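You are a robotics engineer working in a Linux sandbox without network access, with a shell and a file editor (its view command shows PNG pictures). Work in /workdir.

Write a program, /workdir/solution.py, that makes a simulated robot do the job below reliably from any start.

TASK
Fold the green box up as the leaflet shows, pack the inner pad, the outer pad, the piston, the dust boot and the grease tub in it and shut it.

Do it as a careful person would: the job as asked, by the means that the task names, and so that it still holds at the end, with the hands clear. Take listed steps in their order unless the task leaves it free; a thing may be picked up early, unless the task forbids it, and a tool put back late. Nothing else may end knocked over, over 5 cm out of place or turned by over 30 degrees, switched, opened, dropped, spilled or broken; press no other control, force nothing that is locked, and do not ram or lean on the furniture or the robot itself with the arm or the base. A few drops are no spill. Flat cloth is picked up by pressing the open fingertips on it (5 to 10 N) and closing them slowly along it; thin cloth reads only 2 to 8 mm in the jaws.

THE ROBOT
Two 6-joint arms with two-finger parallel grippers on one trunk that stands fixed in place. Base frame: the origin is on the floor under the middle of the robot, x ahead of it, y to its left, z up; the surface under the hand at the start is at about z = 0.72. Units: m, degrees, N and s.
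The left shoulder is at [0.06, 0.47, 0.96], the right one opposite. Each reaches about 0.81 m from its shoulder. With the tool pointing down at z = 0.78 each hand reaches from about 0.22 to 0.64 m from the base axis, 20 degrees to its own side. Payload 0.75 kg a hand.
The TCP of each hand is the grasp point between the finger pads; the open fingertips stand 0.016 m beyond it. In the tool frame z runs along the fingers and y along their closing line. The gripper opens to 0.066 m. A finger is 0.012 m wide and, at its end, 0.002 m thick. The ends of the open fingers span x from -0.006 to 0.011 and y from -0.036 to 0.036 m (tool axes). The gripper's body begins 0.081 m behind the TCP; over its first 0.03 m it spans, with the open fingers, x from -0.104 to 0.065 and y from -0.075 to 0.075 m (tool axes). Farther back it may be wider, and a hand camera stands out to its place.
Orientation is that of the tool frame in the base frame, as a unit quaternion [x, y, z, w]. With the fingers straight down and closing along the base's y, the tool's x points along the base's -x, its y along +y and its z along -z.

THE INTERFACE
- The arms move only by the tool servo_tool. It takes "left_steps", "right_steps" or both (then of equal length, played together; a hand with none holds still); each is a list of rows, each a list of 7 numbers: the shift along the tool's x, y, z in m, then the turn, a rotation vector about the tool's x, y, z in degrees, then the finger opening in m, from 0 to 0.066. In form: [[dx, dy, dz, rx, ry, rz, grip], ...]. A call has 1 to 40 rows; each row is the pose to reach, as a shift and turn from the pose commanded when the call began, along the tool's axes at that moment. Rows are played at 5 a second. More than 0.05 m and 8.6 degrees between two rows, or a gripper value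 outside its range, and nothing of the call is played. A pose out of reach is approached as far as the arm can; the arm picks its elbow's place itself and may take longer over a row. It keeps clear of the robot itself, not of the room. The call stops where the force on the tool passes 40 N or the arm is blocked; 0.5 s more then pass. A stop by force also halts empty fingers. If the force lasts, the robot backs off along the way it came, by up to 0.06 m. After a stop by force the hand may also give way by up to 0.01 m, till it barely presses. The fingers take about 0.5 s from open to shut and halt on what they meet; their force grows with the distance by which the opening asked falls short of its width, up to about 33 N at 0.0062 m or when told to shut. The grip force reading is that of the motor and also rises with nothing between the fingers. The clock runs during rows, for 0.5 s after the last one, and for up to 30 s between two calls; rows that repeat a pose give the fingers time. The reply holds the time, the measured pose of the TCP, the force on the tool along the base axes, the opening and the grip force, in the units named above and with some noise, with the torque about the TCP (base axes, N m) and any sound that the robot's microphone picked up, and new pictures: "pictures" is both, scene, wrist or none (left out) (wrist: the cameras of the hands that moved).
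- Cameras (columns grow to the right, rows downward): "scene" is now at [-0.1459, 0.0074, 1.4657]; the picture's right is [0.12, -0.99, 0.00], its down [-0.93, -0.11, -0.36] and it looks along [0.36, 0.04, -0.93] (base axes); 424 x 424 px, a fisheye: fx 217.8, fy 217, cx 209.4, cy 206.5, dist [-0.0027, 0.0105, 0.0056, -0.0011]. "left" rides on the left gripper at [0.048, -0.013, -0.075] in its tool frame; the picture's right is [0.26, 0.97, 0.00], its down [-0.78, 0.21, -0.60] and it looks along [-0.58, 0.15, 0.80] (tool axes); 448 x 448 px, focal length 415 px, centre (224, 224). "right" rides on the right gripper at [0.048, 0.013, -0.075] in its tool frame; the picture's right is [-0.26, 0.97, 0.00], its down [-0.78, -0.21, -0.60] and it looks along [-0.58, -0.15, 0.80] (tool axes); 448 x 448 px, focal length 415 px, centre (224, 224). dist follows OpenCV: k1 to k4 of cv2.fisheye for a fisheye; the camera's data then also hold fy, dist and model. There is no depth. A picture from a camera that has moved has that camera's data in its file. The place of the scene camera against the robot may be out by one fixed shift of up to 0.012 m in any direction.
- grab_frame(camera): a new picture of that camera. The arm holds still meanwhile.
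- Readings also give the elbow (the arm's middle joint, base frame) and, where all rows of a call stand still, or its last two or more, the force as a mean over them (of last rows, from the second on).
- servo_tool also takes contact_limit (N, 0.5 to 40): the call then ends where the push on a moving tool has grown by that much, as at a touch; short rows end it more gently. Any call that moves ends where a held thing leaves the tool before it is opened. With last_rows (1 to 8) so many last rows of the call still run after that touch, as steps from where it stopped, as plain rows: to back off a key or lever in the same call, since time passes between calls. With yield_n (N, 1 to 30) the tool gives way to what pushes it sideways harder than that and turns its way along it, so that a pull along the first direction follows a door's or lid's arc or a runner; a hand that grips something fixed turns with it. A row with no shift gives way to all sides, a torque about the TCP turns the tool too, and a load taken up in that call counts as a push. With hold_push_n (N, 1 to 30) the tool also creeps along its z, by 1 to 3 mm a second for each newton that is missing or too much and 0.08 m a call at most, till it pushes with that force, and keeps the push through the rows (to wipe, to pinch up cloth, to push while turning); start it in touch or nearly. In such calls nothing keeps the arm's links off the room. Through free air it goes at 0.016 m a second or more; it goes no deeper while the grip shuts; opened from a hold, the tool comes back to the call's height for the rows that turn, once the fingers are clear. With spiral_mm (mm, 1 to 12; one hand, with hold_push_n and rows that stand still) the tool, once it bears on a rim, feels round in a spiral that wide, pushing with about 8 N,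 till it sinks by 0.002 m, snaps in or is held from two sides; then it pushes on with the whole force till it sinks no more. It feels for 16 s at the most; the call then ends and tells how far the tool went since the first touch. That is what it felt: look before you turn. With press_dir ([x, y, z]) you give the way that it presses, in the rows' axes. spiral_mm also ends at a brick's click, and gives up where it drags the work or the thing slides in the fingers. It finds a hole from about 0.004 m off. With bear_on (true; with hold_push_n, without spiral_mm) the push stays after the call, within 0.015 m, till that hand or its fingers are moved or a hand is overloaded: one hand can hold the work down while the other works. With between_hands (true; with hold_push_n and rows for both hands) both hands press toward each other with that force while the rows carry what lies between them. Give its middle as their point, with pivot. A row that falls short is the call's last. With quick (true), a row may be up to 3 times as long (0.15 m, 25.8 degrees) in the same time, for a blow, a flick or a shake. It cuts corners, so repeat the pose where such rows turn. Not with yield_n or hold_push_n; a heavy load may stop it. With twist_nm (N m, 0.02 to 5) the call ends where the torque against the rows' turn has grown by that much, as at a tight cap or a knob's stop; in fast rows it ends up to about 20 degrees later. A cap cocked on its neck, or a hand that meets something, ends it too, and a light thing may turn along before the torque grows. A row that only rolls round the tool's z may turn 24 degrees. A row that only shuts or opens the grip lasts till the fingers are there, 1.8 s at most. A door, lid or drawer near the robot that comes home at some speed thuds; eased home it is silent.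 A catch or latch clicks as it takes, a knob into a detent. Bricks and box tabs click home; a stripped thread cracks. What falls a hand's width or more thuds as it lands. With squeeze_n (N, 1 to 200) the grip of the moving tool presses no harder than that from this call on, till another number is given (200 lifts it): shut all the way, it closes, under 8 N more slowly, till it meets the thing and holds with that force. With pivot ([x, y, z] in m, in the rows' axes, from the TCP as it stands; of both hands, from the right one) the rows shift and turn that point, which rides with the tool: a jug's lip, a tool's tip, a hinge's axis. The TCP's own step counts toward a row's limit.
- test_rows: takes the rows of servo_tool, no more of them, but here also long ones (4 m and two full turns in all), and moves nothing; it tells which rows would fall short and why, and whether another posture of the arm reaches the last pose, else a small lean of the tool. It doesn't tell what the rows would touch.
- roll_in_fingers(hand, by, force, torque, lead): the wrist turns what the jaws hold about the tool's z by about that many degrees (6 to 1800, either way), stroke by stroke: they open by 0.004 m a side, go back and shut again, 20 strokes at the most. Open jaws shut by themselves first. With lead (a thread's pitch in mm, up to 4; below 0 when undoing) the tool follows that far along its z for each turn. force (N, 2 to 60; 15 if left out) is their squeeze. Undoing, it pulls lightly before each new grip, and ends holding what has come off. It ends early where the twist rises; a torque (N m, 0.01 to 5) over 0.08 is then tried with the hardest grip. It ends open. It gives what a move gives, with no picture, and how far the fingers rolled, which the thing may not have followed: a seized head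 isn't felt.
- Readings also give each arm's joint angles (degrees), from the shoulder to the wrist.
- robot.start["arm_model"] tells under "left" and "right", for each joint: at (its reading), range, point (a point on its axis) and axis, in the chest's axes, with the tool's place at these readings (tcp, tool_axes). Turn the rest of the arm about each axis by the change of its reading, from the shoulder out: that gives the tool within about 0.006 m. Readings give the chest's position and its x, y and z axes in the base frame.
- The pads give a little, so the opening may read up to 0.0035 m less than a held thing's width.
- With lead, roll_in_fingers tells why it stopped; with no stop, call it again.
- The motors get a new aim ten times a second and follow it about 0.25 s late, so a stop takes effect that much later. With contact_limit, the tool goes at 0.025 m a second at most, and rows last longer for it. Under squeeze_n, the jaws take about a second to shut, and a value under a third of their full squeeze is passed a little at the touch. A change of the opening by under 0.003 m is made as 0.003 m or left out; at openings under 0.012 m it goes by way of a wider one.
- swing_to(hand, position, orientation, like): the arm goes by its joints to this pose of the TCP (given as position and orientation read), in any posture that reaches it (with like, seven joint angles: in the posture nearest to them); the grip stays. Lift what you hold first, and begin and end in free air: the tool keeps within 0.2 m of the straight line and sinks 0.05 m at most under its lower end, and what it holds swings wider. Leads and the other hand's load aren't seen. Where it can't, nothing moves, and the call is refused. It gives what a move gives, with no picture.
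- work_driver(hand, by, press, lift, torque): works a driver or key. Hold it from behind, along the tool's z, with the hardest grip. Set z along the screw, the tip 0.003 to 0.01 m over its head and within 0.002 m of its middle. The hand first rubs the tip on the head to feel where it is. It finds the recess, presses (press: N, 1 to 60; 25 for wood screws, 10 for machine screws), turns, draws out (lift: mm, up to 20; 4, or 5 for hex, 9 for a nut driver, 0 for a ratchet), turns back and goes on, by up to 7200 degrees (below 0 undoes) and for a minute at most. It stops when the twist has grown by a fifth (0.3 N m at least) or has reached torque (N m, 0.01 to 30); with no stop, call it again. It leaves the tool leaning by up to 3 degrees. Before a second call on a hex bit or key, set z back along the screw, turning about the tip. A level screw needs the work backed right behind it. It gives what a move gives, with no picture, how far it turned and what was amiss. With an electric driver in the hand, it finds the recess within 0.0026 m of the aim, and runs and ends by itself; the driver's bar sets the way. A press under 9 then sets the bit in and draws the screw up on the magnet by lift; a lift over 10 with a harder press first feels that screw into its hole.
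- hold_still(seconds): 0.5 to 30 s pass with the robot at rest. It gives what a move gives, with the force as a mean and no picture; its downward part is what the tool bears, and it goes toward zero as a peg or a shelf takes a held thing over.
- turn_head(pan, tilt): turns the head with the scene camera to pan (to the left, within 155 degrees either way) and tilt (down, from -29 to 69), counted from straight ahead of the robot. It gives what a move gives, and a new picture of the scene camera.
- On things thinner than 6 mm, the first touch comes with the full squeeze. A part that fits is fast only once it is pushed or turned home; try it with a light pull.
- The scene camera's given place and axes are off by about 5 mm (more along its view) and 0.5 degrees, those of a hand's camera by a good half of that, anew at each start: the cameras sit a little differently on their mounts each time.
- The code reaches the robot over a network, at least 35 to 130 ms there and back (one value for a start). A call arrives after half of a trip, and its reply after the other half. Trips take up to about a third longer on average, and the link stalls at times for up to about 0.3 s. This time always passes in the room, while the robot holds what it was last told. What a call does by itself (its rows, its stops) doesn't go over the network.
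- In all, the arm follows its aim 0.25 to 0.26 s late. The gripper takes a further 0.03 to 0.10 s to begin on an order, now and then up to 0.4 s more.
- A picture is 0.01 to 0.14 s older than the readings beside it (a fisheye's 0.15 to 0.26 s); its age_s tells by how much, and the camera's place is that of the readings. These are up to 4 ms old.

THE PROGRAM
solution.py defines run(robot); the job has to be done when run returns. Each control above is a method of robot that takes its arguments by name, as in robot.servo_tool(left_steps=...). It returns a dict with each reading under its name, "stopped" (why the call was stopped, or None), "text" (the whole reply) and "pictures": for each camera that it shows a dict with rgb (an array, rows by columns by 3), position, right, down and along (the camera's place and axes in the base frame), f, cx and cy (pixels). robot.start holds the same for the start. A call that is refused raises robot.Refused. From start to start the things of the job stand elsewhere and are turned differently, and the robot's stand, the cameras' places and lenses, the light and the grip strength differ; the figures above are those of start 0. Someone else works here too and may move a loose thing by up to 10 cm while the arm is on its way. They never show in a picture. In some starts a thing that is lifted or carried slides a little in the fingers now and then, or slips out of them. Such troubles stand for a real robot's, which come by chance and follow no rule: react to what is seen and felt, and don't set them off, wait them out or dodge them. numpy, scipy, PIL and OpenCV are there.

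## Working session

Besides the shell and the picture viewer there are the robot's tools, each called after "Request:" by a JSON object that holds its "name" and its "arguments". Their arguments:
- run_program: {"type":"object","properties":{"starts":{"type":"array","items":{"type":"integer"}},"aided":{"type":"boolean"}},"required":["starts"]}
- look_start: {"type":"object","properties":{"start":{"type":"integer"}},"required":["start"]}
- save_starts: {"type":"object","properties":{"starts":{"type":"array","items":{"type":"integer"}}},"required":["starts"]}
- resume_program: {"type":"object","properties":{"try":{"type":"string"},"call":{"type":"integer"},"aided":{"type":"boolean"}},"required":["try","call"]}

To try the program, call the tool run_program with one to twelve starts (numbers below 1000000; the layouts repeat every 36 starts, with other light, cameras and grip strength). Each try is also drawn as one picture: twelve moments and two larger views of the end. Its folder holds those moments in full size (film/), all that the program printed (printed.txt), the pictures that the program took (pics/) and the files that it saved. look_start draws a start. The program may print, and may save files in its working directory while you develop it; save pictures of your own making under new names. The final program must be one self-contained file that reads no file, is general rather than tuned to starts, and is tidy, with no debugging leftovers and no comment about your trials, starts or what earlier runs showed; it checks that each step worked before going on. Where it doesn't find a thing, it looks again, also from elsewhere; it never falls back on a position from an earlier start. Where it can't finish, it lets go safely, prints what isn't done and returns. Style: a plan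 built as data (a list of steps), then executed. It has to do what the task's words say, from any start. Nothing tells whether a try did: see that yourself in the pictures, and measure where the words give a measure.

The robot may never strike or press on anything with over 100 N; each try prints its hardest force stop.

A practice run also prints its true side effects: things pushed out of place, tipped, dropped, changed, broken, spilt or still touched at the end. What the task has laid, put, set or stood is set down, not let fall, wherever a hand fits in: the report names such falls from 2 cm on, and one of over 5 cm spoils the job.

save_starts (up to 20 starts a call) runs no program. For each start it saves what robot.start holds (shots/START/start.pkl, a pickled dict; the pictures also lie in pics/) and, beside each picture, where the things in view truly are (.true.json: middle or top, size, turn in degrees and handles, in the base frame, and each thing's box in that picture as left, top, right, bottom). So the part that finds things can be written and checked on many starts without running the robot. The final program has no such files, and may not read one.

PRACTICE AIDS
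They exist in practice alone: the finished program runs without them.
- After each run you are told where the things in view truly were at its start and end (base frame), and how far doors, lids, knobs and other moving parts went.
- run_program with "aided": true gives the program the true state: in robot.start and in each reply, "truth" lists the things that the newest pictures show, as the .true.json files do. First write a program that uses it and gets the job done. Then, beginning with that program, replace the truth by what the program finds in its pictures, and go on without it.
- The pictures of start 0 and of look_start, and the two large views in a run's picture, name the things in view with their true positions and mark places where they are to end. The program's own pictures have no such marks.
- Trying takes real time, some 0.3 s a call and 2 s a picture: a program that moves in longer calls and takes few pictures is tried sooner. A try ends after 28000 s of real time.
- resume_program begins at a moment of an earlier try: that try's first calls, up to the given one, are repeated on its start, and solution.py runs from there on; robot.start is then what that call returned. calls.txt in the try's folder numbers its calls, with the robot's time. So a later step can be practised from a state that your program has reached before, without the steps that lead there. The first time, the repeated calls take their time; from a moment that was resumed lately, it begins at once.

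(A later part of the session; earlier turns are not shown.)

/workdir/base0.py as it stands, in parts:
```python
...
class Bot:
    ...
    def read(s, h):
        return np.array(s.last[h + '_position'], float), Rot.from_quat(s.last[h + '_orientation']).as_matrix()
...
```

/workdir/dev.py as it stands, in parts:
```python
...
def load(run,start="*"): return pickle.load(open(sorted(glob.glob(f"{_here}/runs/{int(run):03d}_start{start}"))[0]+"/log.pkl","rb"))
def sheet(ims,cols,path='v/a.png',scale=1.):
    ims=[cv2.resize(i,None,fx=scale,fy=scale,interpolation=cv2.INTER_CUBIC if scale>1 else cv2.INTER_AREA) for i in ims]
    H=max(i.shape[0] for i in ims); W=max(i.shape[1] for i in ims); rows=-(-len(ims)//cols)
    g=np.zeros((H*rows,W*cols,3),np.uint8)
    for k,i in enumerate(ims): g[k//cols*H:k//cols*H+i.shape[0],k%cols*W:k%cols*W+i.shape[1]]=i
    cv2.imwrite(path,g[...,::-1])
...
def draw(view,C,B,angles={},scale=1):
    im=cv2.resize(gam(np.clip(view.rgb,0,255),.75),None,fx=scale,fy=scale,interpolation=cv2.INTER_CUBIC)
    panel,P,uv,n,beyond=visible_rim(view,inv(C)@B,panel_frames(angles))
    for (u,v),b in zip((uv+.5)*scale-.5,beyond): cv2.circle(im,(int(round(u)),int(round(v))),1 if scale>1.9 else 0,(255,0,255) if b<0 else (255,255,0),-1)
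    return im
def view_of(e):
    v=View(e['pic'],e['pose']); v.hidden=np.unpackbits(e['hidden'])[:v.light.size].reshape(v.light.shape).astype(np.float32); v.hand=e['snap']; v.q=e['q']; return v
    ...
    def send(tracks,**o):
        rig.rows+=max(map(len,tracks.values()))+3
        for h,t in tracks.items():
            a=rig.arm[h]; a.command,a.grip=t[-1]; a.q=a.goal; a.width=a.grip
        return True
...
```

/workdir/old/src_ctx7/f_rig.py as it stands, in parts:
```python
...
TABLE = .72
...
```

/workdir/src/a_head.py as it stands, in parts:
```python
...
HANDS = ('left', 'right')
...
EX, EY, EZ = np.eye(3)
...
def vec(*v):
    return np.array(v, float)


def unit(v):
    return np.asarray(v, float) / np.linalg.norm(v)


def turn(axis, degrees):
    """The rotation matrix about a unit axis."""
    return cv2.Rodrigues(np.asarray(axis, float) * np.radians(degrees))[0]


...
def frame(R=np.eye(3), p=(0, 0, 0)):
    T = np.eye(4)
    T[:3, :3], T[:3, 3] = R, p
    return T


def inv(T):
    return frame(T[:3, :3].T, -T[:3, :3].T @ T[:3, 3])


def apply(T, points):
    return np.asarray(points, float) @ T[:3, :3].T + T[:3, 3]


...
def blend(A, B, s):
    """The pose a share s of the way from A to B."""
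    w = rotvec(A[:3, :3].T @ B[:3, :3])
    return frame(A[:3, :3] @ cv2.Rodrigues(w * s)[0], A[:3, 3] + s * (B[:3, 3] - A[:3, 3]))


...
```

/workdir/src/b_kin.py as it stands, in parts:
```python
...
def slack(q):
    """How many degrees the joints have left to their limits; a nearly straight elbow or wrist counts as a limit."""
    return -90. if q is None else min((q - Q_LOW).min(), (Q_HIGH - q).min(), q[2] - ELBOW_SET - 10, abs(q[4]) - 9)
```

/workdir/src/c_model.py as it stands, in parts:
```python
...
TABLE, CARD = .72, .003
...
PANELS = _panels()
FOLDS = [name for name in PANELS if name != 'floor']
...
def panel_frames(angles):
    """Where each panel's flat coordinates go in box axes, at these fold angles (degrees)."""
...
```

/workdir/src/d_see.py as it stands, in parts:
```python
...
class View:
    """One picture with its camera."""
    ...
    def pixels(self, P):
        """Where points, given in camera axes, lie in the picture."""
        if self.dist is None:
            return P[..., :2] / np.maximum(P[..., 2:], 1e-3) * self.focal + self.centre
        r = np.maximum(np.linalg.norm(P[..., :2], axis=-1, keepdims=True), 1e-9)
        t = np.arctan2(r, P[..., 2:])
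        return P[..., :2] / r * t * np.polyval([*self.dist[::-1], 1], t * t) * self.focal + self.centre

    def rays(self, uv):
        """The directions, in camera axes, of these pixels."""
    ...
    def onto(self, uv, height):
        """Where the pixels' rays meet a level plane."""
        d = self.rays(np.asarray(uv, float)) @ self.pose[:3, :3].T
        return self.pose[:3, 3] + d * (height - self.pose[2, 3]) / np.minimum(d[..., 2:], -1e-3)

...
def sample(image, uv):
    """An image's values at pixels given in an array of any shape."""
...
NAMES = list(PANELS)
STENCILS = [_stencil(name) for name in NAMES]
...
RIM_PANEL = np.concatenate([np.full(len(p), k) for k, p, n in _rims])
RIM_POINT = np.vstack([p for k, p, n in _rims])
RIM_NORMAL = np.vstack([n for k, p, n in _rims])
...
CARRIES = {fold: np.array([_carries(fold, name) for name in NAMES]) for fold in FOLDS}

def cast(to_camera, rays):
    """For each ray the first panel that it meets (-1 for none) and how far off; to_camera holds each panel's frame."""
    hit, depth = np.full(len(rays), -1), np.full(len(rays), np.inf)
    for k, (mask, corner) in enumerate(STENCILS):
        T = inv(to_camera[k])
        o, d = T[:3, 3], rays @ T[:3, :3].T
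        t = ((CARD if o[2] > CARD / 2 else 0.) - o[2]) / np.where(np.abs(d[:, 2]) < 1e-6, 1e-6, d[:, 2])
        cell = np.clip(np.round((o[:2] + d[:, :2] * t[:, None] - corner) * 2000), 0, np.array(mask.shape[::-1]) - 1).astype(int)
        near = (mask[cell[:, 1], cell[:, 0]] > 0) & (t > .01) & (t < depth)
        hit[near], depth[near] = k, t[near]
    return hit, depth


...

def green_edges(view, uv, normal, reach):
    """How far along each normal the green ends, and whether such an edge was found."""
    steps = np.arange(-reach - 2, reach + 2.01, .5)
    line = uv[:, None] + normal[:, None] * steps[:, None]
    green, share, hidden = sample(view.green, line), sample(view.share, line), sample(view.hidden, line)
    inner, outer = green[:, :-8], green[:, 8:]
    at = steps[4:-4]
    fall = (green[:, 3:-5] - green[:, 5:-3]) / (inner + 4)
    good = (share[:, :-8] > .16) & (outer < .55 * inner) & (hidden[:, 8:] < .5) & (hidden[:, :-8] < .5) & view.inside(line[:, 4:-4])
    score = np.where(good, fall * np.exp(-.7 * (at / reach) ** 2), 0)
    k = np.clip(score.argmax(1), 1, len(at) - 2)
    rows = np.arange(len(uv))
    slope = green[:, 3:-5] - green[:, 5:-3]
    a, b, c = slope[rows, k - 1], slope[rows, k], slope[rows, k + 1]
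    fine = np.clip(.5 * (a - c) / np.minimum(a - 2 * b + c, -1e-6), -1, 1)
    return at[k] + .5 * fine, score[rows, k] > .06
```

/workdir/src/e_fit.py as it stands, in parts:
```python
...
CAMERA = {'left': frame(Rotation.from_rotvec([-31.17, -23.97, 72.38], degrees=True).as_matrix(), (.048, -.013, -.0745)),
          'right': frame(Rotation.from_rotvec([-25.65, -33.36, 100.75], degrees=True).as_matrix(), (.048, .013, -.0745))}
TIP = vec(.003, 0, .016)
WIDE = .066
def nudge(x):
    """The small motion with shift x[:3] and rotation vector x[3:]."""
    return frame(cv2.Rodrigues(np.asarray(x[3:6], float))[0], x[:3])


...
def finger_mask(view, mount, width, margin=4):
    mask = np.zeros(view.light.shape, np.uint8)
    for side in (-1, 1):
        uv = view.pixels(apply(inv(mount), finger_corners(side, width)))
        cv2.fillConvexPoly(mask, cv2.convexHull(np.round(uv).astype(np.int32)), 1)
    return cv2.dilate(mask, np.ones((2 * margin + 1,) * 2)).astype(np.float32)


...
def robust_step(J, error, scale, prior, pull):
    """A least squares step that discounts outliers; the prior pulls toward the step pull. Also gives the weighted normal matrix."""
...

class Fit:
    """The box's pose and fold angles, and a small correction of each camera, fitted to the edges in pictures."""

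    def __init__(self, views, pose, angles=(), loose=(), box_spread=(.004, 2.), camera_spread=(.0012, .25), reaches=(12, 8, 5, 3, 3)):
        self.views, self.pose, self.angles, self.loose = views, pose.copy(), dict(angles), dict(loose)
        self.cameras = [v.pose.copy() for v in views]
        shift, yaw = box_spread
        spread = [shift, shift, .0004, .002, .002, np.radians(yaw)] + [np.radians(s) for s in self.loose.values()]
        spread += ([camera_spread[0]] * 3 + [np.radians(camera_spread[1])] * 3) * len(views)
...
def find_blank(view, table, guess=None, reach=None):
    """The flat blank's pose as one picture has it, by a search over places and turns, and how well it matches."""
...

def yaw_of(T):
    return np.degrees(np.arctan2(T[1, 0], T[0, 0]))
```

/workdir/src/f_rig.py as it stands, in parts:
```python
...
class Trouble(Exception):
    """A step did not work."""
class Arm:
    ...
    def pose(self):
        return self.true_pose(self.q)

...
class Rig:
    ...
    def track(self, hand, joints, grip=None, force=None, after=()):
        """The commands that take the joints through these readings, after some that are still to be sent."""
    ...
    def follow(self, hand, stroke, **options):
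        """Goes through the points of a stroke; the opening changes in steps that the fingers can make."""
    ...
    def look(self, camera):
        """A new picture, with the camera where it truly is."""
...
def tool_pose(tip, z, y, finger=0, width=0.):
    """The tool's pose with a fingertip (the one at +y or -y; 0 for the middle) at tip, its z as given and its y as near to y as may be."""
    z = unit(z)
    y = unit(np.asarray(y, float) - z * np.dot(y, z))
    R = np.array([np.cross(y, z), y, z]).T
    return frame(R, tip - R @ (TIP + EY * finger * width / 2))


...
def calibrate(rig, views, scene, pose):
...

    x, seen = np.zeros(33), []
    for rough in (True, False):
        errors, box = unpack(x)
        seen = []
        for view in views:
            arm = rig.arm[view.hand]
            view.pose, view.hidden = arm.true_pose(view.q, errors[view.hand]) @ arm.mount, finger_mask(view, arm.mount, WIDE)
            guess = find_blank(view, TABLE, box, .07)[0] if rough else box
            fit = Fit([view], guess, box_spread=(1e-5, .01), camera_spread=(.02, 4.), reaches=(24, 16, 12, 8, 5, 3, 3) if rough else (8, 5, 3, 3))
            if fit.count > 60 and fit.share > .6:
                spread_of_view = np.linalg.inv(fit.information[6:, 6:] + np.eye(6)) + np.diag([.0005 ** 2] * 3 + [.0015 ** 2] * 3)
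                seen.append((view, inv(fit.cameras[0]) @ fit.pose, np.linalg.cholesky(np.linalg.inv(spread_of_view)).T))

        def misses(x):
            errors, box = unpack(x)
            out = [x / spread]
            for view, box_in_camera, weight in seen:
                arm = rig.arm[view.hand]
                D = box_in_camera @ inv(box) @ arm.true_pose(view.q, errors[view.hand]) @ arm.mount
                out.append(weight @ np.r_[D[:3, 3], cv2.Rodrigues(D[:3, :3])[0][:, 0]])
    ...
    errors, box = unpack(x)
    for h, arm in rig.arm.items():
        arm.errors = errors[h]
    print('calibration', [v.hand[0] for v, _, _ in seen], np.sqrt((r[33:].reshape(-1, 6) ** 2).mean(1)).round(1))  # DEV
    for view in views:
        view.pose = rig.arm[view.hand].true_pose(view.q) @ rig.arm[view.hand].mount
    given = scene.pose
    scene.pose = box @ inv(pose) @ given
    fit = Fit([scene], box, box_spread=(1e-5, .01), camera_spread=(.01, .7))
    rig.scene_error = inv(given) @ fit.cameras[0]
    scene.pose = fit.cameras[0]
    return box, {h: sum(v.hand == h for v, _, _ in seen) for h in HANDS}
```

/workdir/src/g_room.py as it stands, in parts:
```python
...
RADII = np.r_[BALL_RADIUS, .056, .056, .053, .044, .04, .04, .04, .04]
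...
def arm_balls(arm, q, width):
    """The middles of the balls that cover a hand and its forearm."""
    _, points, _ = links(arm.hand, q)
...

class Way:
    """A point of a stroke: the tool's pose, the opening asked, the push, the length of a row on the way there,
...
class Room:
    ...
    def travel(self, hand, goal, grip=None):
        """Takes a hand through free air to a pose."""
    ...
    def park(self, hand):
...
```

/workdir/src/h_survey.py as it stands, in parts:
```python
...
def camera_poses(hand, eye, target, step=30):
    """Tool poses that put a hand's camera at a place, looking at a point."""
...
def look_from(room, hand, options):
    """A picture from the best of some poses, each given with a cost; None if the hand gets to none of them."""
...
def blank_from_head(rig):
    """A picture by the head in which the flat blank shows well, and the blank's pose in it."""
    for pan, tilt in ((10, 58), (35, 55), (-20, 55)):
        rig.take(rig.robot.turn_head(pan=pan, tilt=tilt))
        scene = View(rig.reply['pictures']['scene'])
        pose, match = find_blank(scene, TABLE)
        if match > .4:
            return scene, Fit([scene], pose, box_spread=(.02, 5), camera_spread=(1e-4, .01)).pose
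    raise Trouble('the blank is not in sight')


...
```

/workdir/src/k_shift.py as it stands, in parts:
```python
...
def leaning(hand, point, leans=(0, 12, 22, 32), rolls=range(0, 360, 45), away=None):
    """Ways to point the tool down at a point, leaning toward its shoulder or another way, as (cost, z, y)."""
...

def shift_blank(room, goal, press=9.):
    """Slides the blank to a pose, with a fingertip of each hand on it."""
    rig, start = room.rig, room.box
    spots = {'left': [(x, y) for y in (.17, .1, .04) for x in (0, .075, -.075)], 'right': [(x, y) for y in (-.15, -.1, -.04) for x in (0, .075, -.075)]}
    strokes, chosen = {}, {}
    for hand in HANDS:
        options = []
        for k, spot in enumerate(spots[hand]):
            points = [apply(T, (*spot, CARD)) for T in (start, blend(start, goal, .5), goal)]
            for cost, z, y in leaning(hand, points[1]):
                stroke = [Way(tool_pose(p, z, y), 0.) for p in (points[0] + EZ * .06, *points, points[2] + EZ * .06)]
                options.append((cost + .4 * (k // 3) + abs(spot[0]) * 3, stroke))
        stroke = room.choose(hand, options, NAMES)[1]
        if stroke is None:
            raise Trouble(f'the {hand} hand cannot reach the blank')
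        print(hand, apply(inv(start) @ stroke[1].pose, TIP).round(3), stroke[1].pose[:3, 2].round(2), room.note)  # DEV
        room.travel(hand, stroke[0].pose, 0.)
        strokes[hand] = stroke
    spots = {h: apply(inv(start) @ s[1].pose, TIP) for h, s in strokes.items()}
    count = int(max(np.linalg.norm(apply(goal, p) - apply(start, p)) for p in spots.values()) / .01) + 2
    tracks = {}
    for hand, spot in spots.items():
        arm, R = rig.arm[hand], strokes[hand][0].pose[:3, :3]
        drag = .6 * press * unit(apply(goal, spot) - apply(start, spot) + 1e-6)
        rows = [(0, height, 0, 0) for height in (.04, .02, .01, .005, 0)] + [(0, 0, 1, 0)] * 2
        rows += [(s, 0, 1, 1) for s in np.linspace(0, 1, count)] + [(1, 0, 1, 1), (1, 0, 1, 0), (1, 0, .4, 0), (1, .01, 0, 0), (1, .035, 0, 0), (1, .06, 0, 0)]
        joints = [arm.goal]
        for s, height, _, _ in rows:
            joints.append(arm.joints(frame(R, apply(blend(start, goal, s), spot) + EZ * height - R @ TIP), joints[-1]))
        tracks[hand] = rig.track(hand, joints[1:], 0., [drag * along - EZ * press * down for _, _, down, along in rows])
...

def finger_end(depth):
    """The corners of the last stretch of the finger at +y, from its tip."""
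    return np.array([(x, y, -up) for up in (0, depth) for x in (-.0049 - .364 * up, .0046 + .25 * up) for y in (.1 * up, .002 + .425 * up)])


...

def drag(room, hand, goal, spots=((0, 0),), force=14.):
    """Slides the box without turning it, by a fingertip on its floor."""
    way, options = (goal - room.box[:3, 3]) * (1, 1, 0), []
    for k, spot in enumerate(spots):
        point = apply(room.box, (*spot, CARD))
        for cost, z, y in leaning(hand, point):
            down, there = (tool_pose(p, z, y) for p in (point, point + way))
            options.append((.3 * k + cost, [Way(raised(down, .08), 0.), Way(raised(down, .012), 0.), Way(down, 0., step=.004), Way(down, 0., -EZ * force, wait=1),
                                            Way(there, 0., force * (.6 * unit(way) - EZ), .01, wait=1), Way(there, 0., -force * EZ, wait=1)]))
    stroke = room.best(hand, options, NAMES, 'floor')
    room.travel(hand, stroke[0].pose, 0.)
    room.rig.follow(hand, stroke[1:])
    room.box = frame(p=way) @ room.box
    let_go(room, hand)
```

View /workdir/v/a.png

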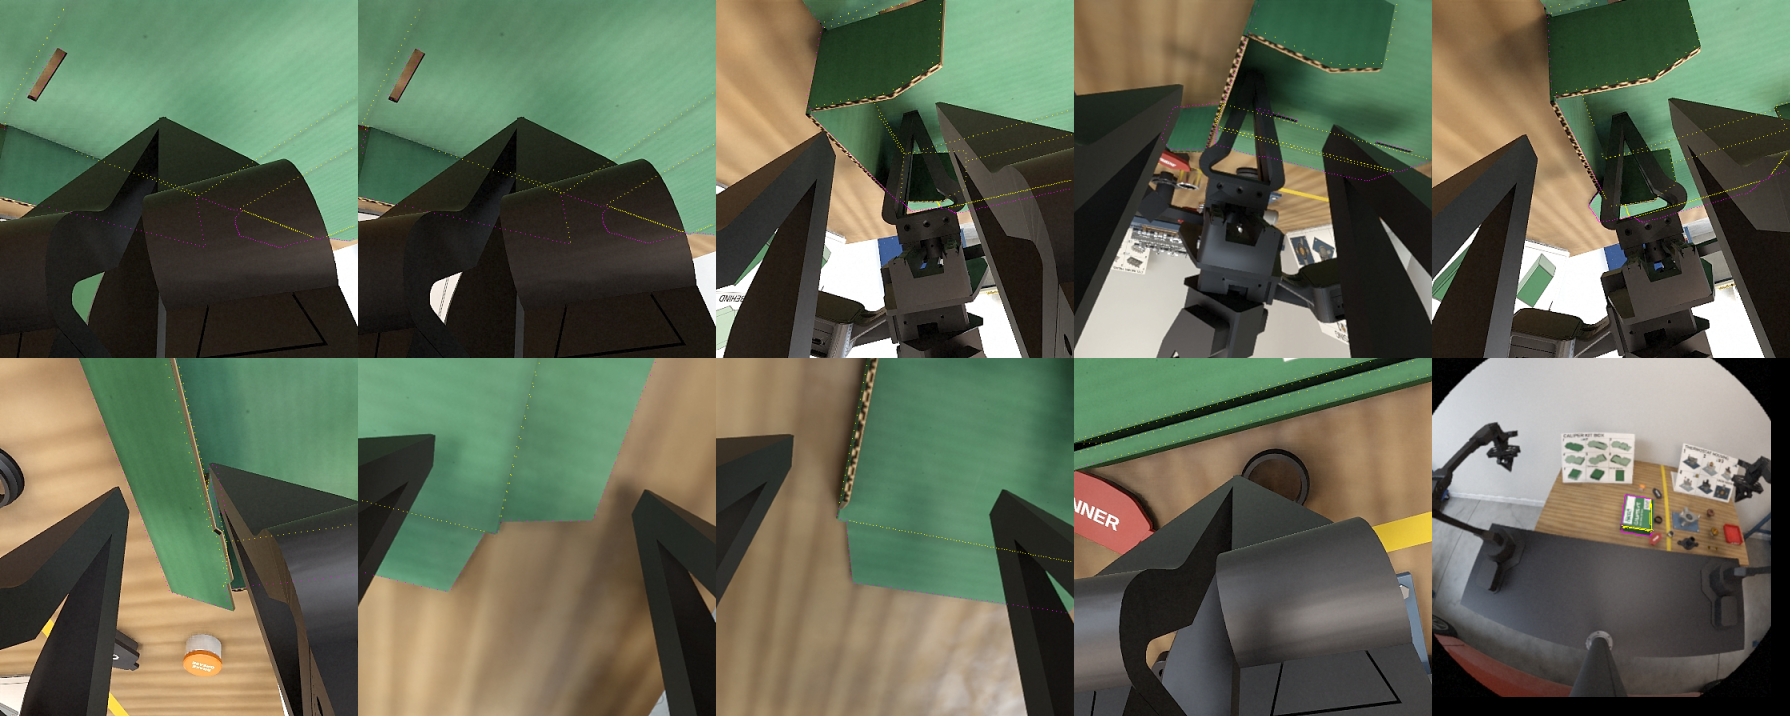

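```bash
cd /workdir; mkdir -p old/src_ctx9 && cp src/* old/src_ctx9/ && python3 - <<'E'
import re
s=open('src/d_see.py').read()
a=s.index('def cast('); b=s.index('def green_edges(')
new='''def _on_hinge(panel, point):
    folds = [fold for fold in FOLDS if NAMES[panel] in (fold, PANELS[fold][0])]
    return any(np.linalg.norm(np.cross(vec(*point, CARD / 2) - PANELS[fold][1], PANELS[fold][2])) < .0005 for fold in folds)


RIM_CUT = np.array([not _on_hinge(*pair) for pair in zip(RIM_PANEL, RIM_POINT)])


def cast(to_camera, rays):
    """For each ray the first panel that it meets (-1 for none), and whether it meets a face of it and not a cut edge;
    to_camera holds each panel's frame."""
    hit, face, depth = np.full(len(rays), -1), np.zeros(len(rays), bool), np.full(len(rays), np.inf)
    for k, (mask, corner) in enumerate(STENCILS):
        T, outline = inv(to_camera[k]), PANELS[NAMES[k]][3]
        o, d = T[:3, 3], rays @ T[:3, :3].T
        t = (np.array([(*outline.min(0), 0), (*outline.max(0), CARD)])[:, None] - o) / np.where(np.abs(d) < 1e-9, 1e-9, d)
        enter, leave = t.min(0).max(1), t.max(0).min(1)
        some = np.flatnonzero((enter < leave) & (enter > .01) & (enter < depth))
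        passed = o[:2] + d[some, :2] * np.linspace(enter[some], leave[some], 5)[..., None]
        cell = np.round((passed - corner) * 2000).astype(int)
        inside = mask[cell[..., 1], cell[..., 0]] > 0
        met = some[inside.any(0)]
        hit[met], depth[met], face[met] = k, enter[met], inside[0, inside.any(0)] & (t.min(0)[met].argmax(1) == 2)
    return hit, face


def visible_rim(view, box_to_camera, frames):
    """The rim points at which the camera should see the green end: their panels, their places in camera axes,
    their pixels, and the directions in the picture away from the green."""
    to_camera = np.array([box_to_camera @ frames[name] for name in NAMES])
    eye = np.array([inv(T)[2, 3] for T in to_camera])
    index, level = np.tile(np.arange(len(RIM_PANEL)), 2), np.repeat((0., CARD), len(RIM_PANEL))
    panel = RIM_PANEL[index]
    R = to_camera[panel, :3, :3]
    P = np.einsum('nij,nj->ni', R, np.column_stack([RIM_POINT[index], level])) + to_camera[panel, :3, 3]
    along = np.einsum('nij,nj->ni', R[:, :, :2], RIM_NORMAL[index, ::-1] * (-1, 1))
    near, uv = (eye[panel] - level) * (level - CARD / 2) > 0, view.pixels(P)
    keep = (P[:, 2] > .03) & view.inside(uv) & (sample(view.hidden, uv) < .5)
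    panel, P, uv, along, near, cut = (a[keep] for a in (panel, P, uv, along, near, RIM_CUT[index]))
    normal = (view.pixels(P + 1e-4 * along) - uv)[:, ::-1] * (1, -1)
    normal /= np.maximum(np.linalg.norm(normal, axis=1, keepdims=True), 1e-9)
    hit, face = (a.reshape(2, -1) for a in cast(to_camera, view.rays(np.vstack([uv - 2.5 * normal, uv + 2.5 * normal]))))
    green, beyond = np.where(face[0], hit, hit[::-1])
    keep = (face[0] != face[1]) & np.where(near, (green == panel) & ((beyond < 0) | cut & (beyond == panel)), cut & (beyond == panel) & (green != panel))
    return panel[keep], P[keep], uv[keep], (normal * np.where(face[0], 1, -1)[:, None])[keep]


'''
s=s[:a]+new+s[b:]
open('src/d_see.py','w').write(s)

s=open('src/e_fit.py').read()
a=s.index('class Fit:'); b=s.index('def yaw_of(')
new='''def rim_slopes(view, box_to_camera, angles, loose):
    """The rim points that a camera should see: their panels, pixels and normals, and how each moves along its normal
    with the box's pose, with the loose folds and with the camera's pose."""
    frames = panel_frames(angles)
    panel, P, uv, normal = visible_rim(view, box_to_camera, frames)
    G = np.stack([((view.pixels(P + 1e-5 * e) - uv) * normal).sum(1) / 1e-5 for e in np.eye(3)], 1)
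    Pb, Gb = apply(inv(box_to_camera), P), G @ box_to_camera[:3, :3]
    columns = [Gb, np.cross(Pb, Gb)]
    for name in loose:
        parent, point, axis, _ = PANELS[name]
        columns.append(np.cross(Pb - apply(frames[parent], point), Gb) @ (frames[parent][:3, :3] @ axis) * CARRIES[name][panel])
    return panel, uv, normal, np.column_stack([*columns, -G, -np.cross(P, G)])


def prior_of(loose, box_spread=(.006, 3.), camera_spread=(.0012, .25)):
    """How firmly the box's pose, the loose folds and the camera's pose are known beforehand."""
    shift, yaw = box_spread
    spread = [shift, shift, .0004, .002, .002, np.radians(yaw), *np.radians(list(loose.values()))]
    return np.diag(np.array(spread + [camera_spread[0]] * 3 + [np.radians(camera_spread[1])] * 3) ** -2.)


class Fit:
    """The box's pose, its loose folds (each given with its spread) and a small correction of the camera, fitted to the edges
    in a picture. What the folds in but carry is left out."""

    def __init__(self, view, pose, angles=(), loose=(), but=(), reaches=(12, 8, 5, 3, 3), **spreads):
        self.pose, self.angles, self.camera, loose = pose, dict(angles), view.pose, dict(loose)
        prior = prior_of(loose, **spreads)
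        total, used = np.zeros(len(prior)), ~np.any([np.zeros(len(NAMES))] + [CARRIES[name] for name in but], 0)
        for reach in reaches:
            panel, uv, normal, J = rim_slopes(view, inv(self.camera) @ self.pose, self.angles, loose)
            offset, found = green_edges(view, uv, normal, reach if view.dist is None else max(2, reach / 3))
            found &= used[panel]
            step, self.information = robust_step(J[found], offset[found], max(.5, reach / 4), prior, -total)
            total += step
            self.pose, self.camera = self.pose @ nudge(step[:6]), self.camera @ nudge(step[-6:])
            for name, change in zip(loose, step[6:]):
                self.angles[name] = self.angles.get(name, 0.) + np.degrees(change)
        self.panel, self.close = panel[used[panel]], (found & (np.abs(offset - J @ step) < 1.2))[used[panel]]
        self.count, self.share = self.close.sum(), self.close.sum() / max(len(self.close), 1)
        self.doubt = np.sqrt(np.diag(np.linalg.inv(self.information + prior)))


def find_angle(view, box_to_camera, angles, name, low, high):
    """The angle of a fold at which the rim of what it carries fits a picture best."""
    def match(angle):
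        panel, _, uv, normal = visible_rim(view, box_to_camera, panel_frames({**angles, name: angle}))
        own = CARRIES[name][panel]
        return (green_edges(view, uv[own], normal[own], 2.5)[1] - .4).sum()
    return max(np.arange(low, high + 1, 2.5), key=match)


def find_box(view, angles=(), guess=None, reach=.35, turns=180):
    """The box's pose as one picture has it, by a search over places and turns, and how well it matches."""
    cell, frames = .004, panel_frames(dict(angles))
    guess = frame(p=(.4, .15, TABLE)) if guess is None else guess
    half, size = int((reach + .33) / cell), int(.33 / cell)
    x, y = np.meshgrid(*[guess[k, 3] + cell * np.arange(-half, half + 1) for k in (0, 1)])
    P = apply(inv(view.pose), np.stack([x, y, np.full(x.shape, TABLE + CARD)], -1))
    uv = view.pixels(P)
    known = view.inside(uv) & (P[..., 2] > .02) & (sample(view.hidden, uv) < .5)
    red, blue = sample(view.rgb[..., 0], uv), sample(view.rgb[..., 2], uv)
    green = sample(view.share, uv) > .18
    evidence = (known * (green - 1. * (~green & (red > 1.25 * blue + 5)))).astype(np.float32)
    eye = view.pose[:3, 3] - guess[:3, 3]
    corners = [apply(frames[name], np.pad(outline, ((0, 0), (0, 1)))) for name, (_, _, _, outline) in PANELS.items()]
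    best = (-np.inf, None)
    for yaw in yaw_of(guess) + np.arange(-turns, turns + .1, 3 if turns > 45 else 1.5):
        shape = np.zeros((2 * size + 1,) * 2, np.uint8)
        for points in (points @ turn(EZ, yaw).T for points in corners):
            shadow = points + (points - eye) * points[:, 2:] / (eye[2] - points[:, 2:])
            cv2.fillPoly(shape, [np.round((shadow[:, :2] / cell + size) * 16).astype(np.int32)], 1, shift=4)
        match = cv2.matchTemplate(evidence, shape.astype(np.float32), cv2.TM_CCORR) / shape.sum()
        row, column = np.unravel_index(match.argmax(), match.shape)
        if match[row, column] > best[0]:
            best = (match[row, column], frame(turn(EZ, yaw), (x[0, column + size], y[row + size, 0], TABLE)))
    return best[1], best[0]


'''
s=s[:a]+new+s[b:]
open('src/e_fit.py','w').write(s)

s=open('src/f_rig.py').read()
s=s.replace("find_blank(view, TABLE, box, .07)[0]","find_box(view, (), box, .07, 9)[0]").replace("Fit([view], guess","Fit(view, guess").replace("fit.cameras[0]","fit.camera").replace("Fit([scene], box","Fit(scene, box")
open('src/f_rig.py','w').write(s)
s=open('src/h_survey.py').read()
s=s.replace("find_blank(scene, TABLE)","find_box(scene)").replace("Fit([scene], pose","Fit(scene, pose")
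open('src/h_survey.py','w').write(s)
s=open('dev.py').read()
s=s.replace("""    panel,P,uv,n,beyond=visible_rim(view,inv(C)@B,panel_frames(angles))
    for (u,v),b in zip((uv+.5)*scale-.5,beyond): cv2.circle(im,(int(round(u)),int(round(v))),1 if scale>1.9 else 0,(255,0,255) if b<0 else (255,255,0),-1)""","""    panel,P,uv,n=visible_rim(view,inv(C)@B,panel_frames(angles))
    for (u,v) in (uv+.5)*scale-.5: cv2.circle(im,(int(round(u)),int(round(v))),1,(255,0,255),-1)""")
open('dev.py','w').write(s)
E
cat > /tmp/b2.py <<'E'
import sys; sys.path.insert(0,'/workdir')
from dev import *
import time
D=pickle.load(open('/tmp/boxpics.pkl','rb')); ims=[]
for k in (13,19,28,33,35,36,46,49,57):
    r,e,B,A=D[k]; v=view_of(e); t=time.time()
    loose={n:4 for n,a in A.items() if a>2}
    f=Fit(v,B,A,loose)
    print(k,f.count,'%.2f'%f.share,((inv(B)@f.pose)[:3,3]*1000).round(1),{n:(round(A[n]),round(f.angles[n]),round(np.degrees(d),1)) for n,d in zip(loose,f.doubt[6:]) if np.degrees(d)<2.5},'%.2fs'%(time.time()-t))
    ims.append(draw(v,f.camera,f.pose,f.angles))
sheet(ims,5,scale=.8)
E
python3 /tmp/b2.py | sed 's/np.float64//g'
```

```text
13 101 0.75 [-0.8 -0.2  0.1] {'sideR': (76, 76, (0.5)), 'fearR': (82, 83, (0.5))} 0.03s
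19 103 0.75 [-0.3 -2.7  0. ] {'bearL': (91, 92, (1.3)), 'sideL': (83, 84, (0.6))} 0.03s
28 86 0.60 [ 0.2  0.5 -0. ] {'sideR': (82, 82, (0.5)), 'fearR': (90, 91, (0.9))} 0.03s
33 56 0.97 [ 1.2 -0.1  0. ] {'top': (13, 12, (0.7))} 0.02s
35 100 0.96 [1.1 0.3 0. ] {'sideR': (92, 91, (1.8)), 'front': (52, 53, (2.2))} 0.03s
36 66 0.92 [0.3 0.4 0. ] {'sideR': (92, 92, (0.9)), 'front': (36, 37, (0.8)), 'fearR': (90, 90, (0.9))} 0.03s
46 99 0.95 [-0.4  1.1 -0. ] {'wingR': (90, 90, (0.3))} 0.02s
49 46 0.98 [1.2 0.1 0. ] {'flap': (12, 9, (2.1)), 'wingR': (90, 90, (0.7))} 0.02s
57 127 0.86 [3.1 1.7 0. ] {'lid': (92, 94, (2.3)), 'back': (87, 86, (1.8))} 0.07s
```

```bash
cd /workdir; cat > src/i_check.py <<'E'
# ---------------------------------------------------------------- checking on the box

LENS = {'rgb': np.zeros((448, 448, 3)), 'f': 415., 'cx': 224., 'cy': 224.}


def hide_robot(room, view, camera):
    """Marks what the deck, and the arms apart from the camera's own, hide in a picture."""
    rows, columns = view.light.shape
    uv = np.stack(np.meshgrid(np.arange(1.5, columns, 4), np.arange(1.5, rows, 4)), -1)
    deck = (np.minimum(*(view.onto(uv, z)[..., 0] for z in (.836, TABLE))) < .19).astype(np.float32)
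    view.hidden = np.maximum(view.hidden, cv2.resize(deck, (columns, rows)))
    for hand in set(HANDS) - {camera}:
        arm = room.rig.arm[hand]
        P = apply(inv(view.pose), arm_balls(arm, arm.q, arm.width))
        for (u, v), depth, radius in zip(view.pixels(P), P[:, 2], RADII + .003):
            if depth > .03:
                cv2.circle(view.hidden, (int(u), int(v)), int(view.focal[0] * radius / depth) + 1, 1, -1)
    return view


def gap_between(A, B):
    """How far apart two poses of the box are, at the worse of its two ends."""
    ends = [(0, -.1, 0), (0, .2, 0)]
    return np.linalg.norm(apply(A, ends) - apply(B, ends), axis=1).max()


def still_in_place(room):
    """Looks by the head for the box round its known place. If it has gone elsewhere, that becomes its known place."""
    view = hide_robot(room, room.rig.look('scene'), 'scene')
    pose, match = find_box(view, room.angles, room.box, .14, 45)
    here, there = (Fit(view, guess, room.angles, box_spread=(.01, 4.)) for guess in (room.box, pose))
    best = there if match > .2 and there.count > 1.2 * here.count else here
    print('head', round(match, 2), here.count, there.count, '%.2f' % best.share, round(gap_between(best.pose, room.box) * 1000))  # DEV
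    if best.count > 30 and gap_between(best.pose, room.box) > .01:
        room.box = best.pose
        return False
    return True


def confirm(room):
    if not still_in_place(room):
        raise Trouble('the box has been moved')


def viewpoints(room, hand, target, loose, worked):
    """Poses of a hand that looks at a point of the box, each with a cost that grows with the doubt its picture would leave."""
    arm, options, prior = room.rig.arm[hand], [], prior_of(loose)
    view = View(LENS, np.eye(4))
    fingers = finger_mask(view, arm.mount, WIDE)
    for slant, bearings in ((0, [0]), (20, range(0, 360, 60)), (38, range(15, 360, 45))):
        for eye in (target + turn(EZ, bearing) @ turn(EY, slant) @ EZ * far for bearing in bearings for far in (.19, .26)):
            ways = [(arm.joints(pose), pose) for pose in camera_poses(hand, eye, target, 20)]
            ways = [(np.abs(q - arm.goal).max() / 150 + max(0, 1 - slack(q) / 14), pose) for q, pose in ways if slack(q) > 5 and q[4] > 12]
            for cost, pose in sorted(ways, key=lambda way: way[0])[:4:3]:
                view.pose, view.hidden = pose @ arm.mount, fingers
                J = rim_slopes(hide_robot(room, view, hand), inv(view.pose) @ room.box, room.angles, loose)[3]
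                spread = np.linalg.inv(J.T @ J / 4 + prior)
                x, y, _ = apply(inv(room.box), target)
                lever = np.array([(1, 0, 0, 0, 0, -y), (0, 1, 0, 0, 0, x), (0, 0, 0, 0, 0, .1)])
                doubt = 1000 * np.sqrt(np.trace(lever @ spread[:6, :6] @ lever.T))
                doubt += sum(np.degrees(np.sqrt(spread[6 + k, 6 + k])) for k, name in enumerate(loose) if name in worked)
                options.append((cost + doubt, pose))
    return options


def inspect(room, hand, worked=(), near=('floor',)):
    """Measures the box's pose, and its folds, by a hand's camera. The folds just worked may have any angle."""
    loose = {name: 4. for name, angle in room.angles.items() if abs(angle) > 2} | {name: 8. for name in worked}
    tried = []
    for _ in range(4):
        frames = panel_frames(room.angles)
        target = apply(room.box, np.mean([apply(frames[name], (*PANELS[name][3].mean(0), 0)) for name in worked or near], 0))
        options = [(cost, pose) for cost, pose in viewpoints(room, hand, target, loose, worked)
                   if all(np.linalg.norm((pose @ CAMERA[hand])[:3, 3] - eye) > .08 for eye in tried)]
        view = look_from(room, hand, options)
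        if view is None:
            break
        tried.append(view.pose[:3, 3])
        fit = Fit(hide_robot(room, view, hand), room.box, room.angles, loose, worked, (24, 16, 10, 6, 3))
        angles = fit.angles
        for name in worked:
            angles[name] = find_angle(view, inv(fit.camera) @ fit.pose, angles, name, -50 if 'ear' in name else 0, 115)
        fit = Fit(view, fit.pose, angles, loose, reaches=(8, 5, 3, 3))
        own = [fit.close[CARRIES[name][fit.panel]] for name in worked]
        note_fit(room, fit, own, worked)  # DEV
        if fit.count > 50 and fit.share > .6 and all(close.sum() >= 8 and close.mean() > .5 for close in own):
            room.box, room.angles = frame(turn(EZ, yaw_of(fit.pose)), (*fit.pose[:2, 3], TABLE)), fit.angles
            return
        still_in_place(room)
    raise Trouble('the box does not look as it should')


E
python3 - <<'E'
s=open('src/k_shift.py').read()
a=s.index('def shift_blank('); b=s.index('def finger_end(')
new='''SLIDE_SPOTS = {'left': (('lid', .18), ('back', .1), ('floor', .04)), 'right': (('inner', -.15), ('front', -.1), ('floor', -.04), ('floor', -.01))}


def slide_once(room, goal, press=12.):
    """Slides the box toward a pose, with a fingertip of each hand on it."""
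    rig, start, frames = room.rig, room.box, panel_frames(room.angles)
    spots, axes, beside = {}, {}, None
    for hand in HANDS:
        room.park(hand)
    for hand in ('right', 'left'):
        options = []
        for k, (panel, y) in enumerate(SLIDE_SPOTS[hand]):
            for x in (0, .05, -.05) if frames[panel][2, 2] > .9995 else ():
                points = [apply(blend(start, goal, s), (x, y, CARD)) for s in (0, .5, 1)]
                for cost, z, closing in leaning(hand, points[1]):
                    options.append((cost + .4 * k + abs(x) * 4, [Way(tool_pose(p, z, closing), 0.) for p in (points[0] + EZ * .07, *points, points[2] + EZ * .07)]))
        stroke = room.best(hand, options, [name for name in NAMES if frames[name][2, 2] > .9995], 'box', [(start, 0, 2), (blend(start, goal, .5), 2, 3), (goal, 3, 5)])
        room.travel(hand, stroke[0].pose, 0.)
        spots[hand], axes[hand] = apply(inv(start) @ stroke[1].pose, TIP), stroke[0].pose[:3, :3]
    confirm(room)
    pull = {h: .5 * press * unit(apply(goal, spot) - apply(start, spot) + 1e-6) for h, spot in spots.items()}

    def go(rows):
        """Each row is the share of the way, the fingertips' height, and how far they press down and pull along."""
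        tracks = {}
        for hand, R in axes.items():
            joints = [rig.arm[hand].goal]
            for s, height, _, _ in rows:
                joints.append(rig.arm[hand].joints(frame(R, apply(blend(start, goal, s), spots[hand]) + EZ * height - R @ TIP), joints[-1]))
            tracks[hand] = rig.track(hand, joints[1:], 0., [pull[hand] * along - EZ * press * down for _, _, down, along in rows])
        if not rig.send(tracks):
            raise Trouble('the box does not slide')

    count = int(max(np.linalg.norm(apply(goal, p) - apply(start, p)) for p in spots.values()) / .01) + 2
    go([(0, height, 0, 0) for height in (.045, .02, .01, .005, 0)] + [(0, 0, 1, 0)] * 2 + [(s, 0, 1, 1) for s in np.linspace(0, 1, count)])
    room.box = goal
    for _ in range(3):
        misses = {h: (apply(arm.aim, TIP) - apply(arm.pose, TIP)) * (1, 1, 0) for h, arm in rig.arm.items()}
        print('slide', {h: (m[:2] * 1000).round().tolist() for h, m in misses.items()})  # DEV
        if max(map(np.linalg.norm, misses.values())) < .002:
            break
        for hand, miss in misses.items():
            pull[hand] += 600 * miss * min(1, .008 / (np.linalg.norm(miss) + 1e-9))
        go([(1, 0, 1, 1)] * 2)
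    go([(1, 0, 1, 0), (1, 0, .4, 0), (1, .01, 0, 0), (1, .035, 0, 0), (1, .07, 0, 0)])


def slide(room, goal, within, near):
    """Brings the box to a pose, and measures where the panels to be worked next have got to."""
    for _ in range(3):
        if gap_between(room.box, goal) > within:
            slide_once(room, goal)
            room.park('right')
            inspect(room, 'left', near=near)
    if gap_between(room.box, goal) > 2 * within:
        raise Trouble('the box does not get to its place')


'''
s=s[:a]+new+s[b:]
s=s[:s.index('def drag(')].rstrip()+'\n\n\n'
s=s.replace("""    room.travel(hand, stroke[0].pose, 0.)
    room.rig.follow(hand, stroke[1:])


def let_go""","""    room.travel(hand, stroke[0].pose, 0.)
    confirm(room)
    room.rig.follow(hand, stroke[1:])


def let_go""")
open('src/k_shift.py','w').write(s)
E
```

```text
(no output)
```

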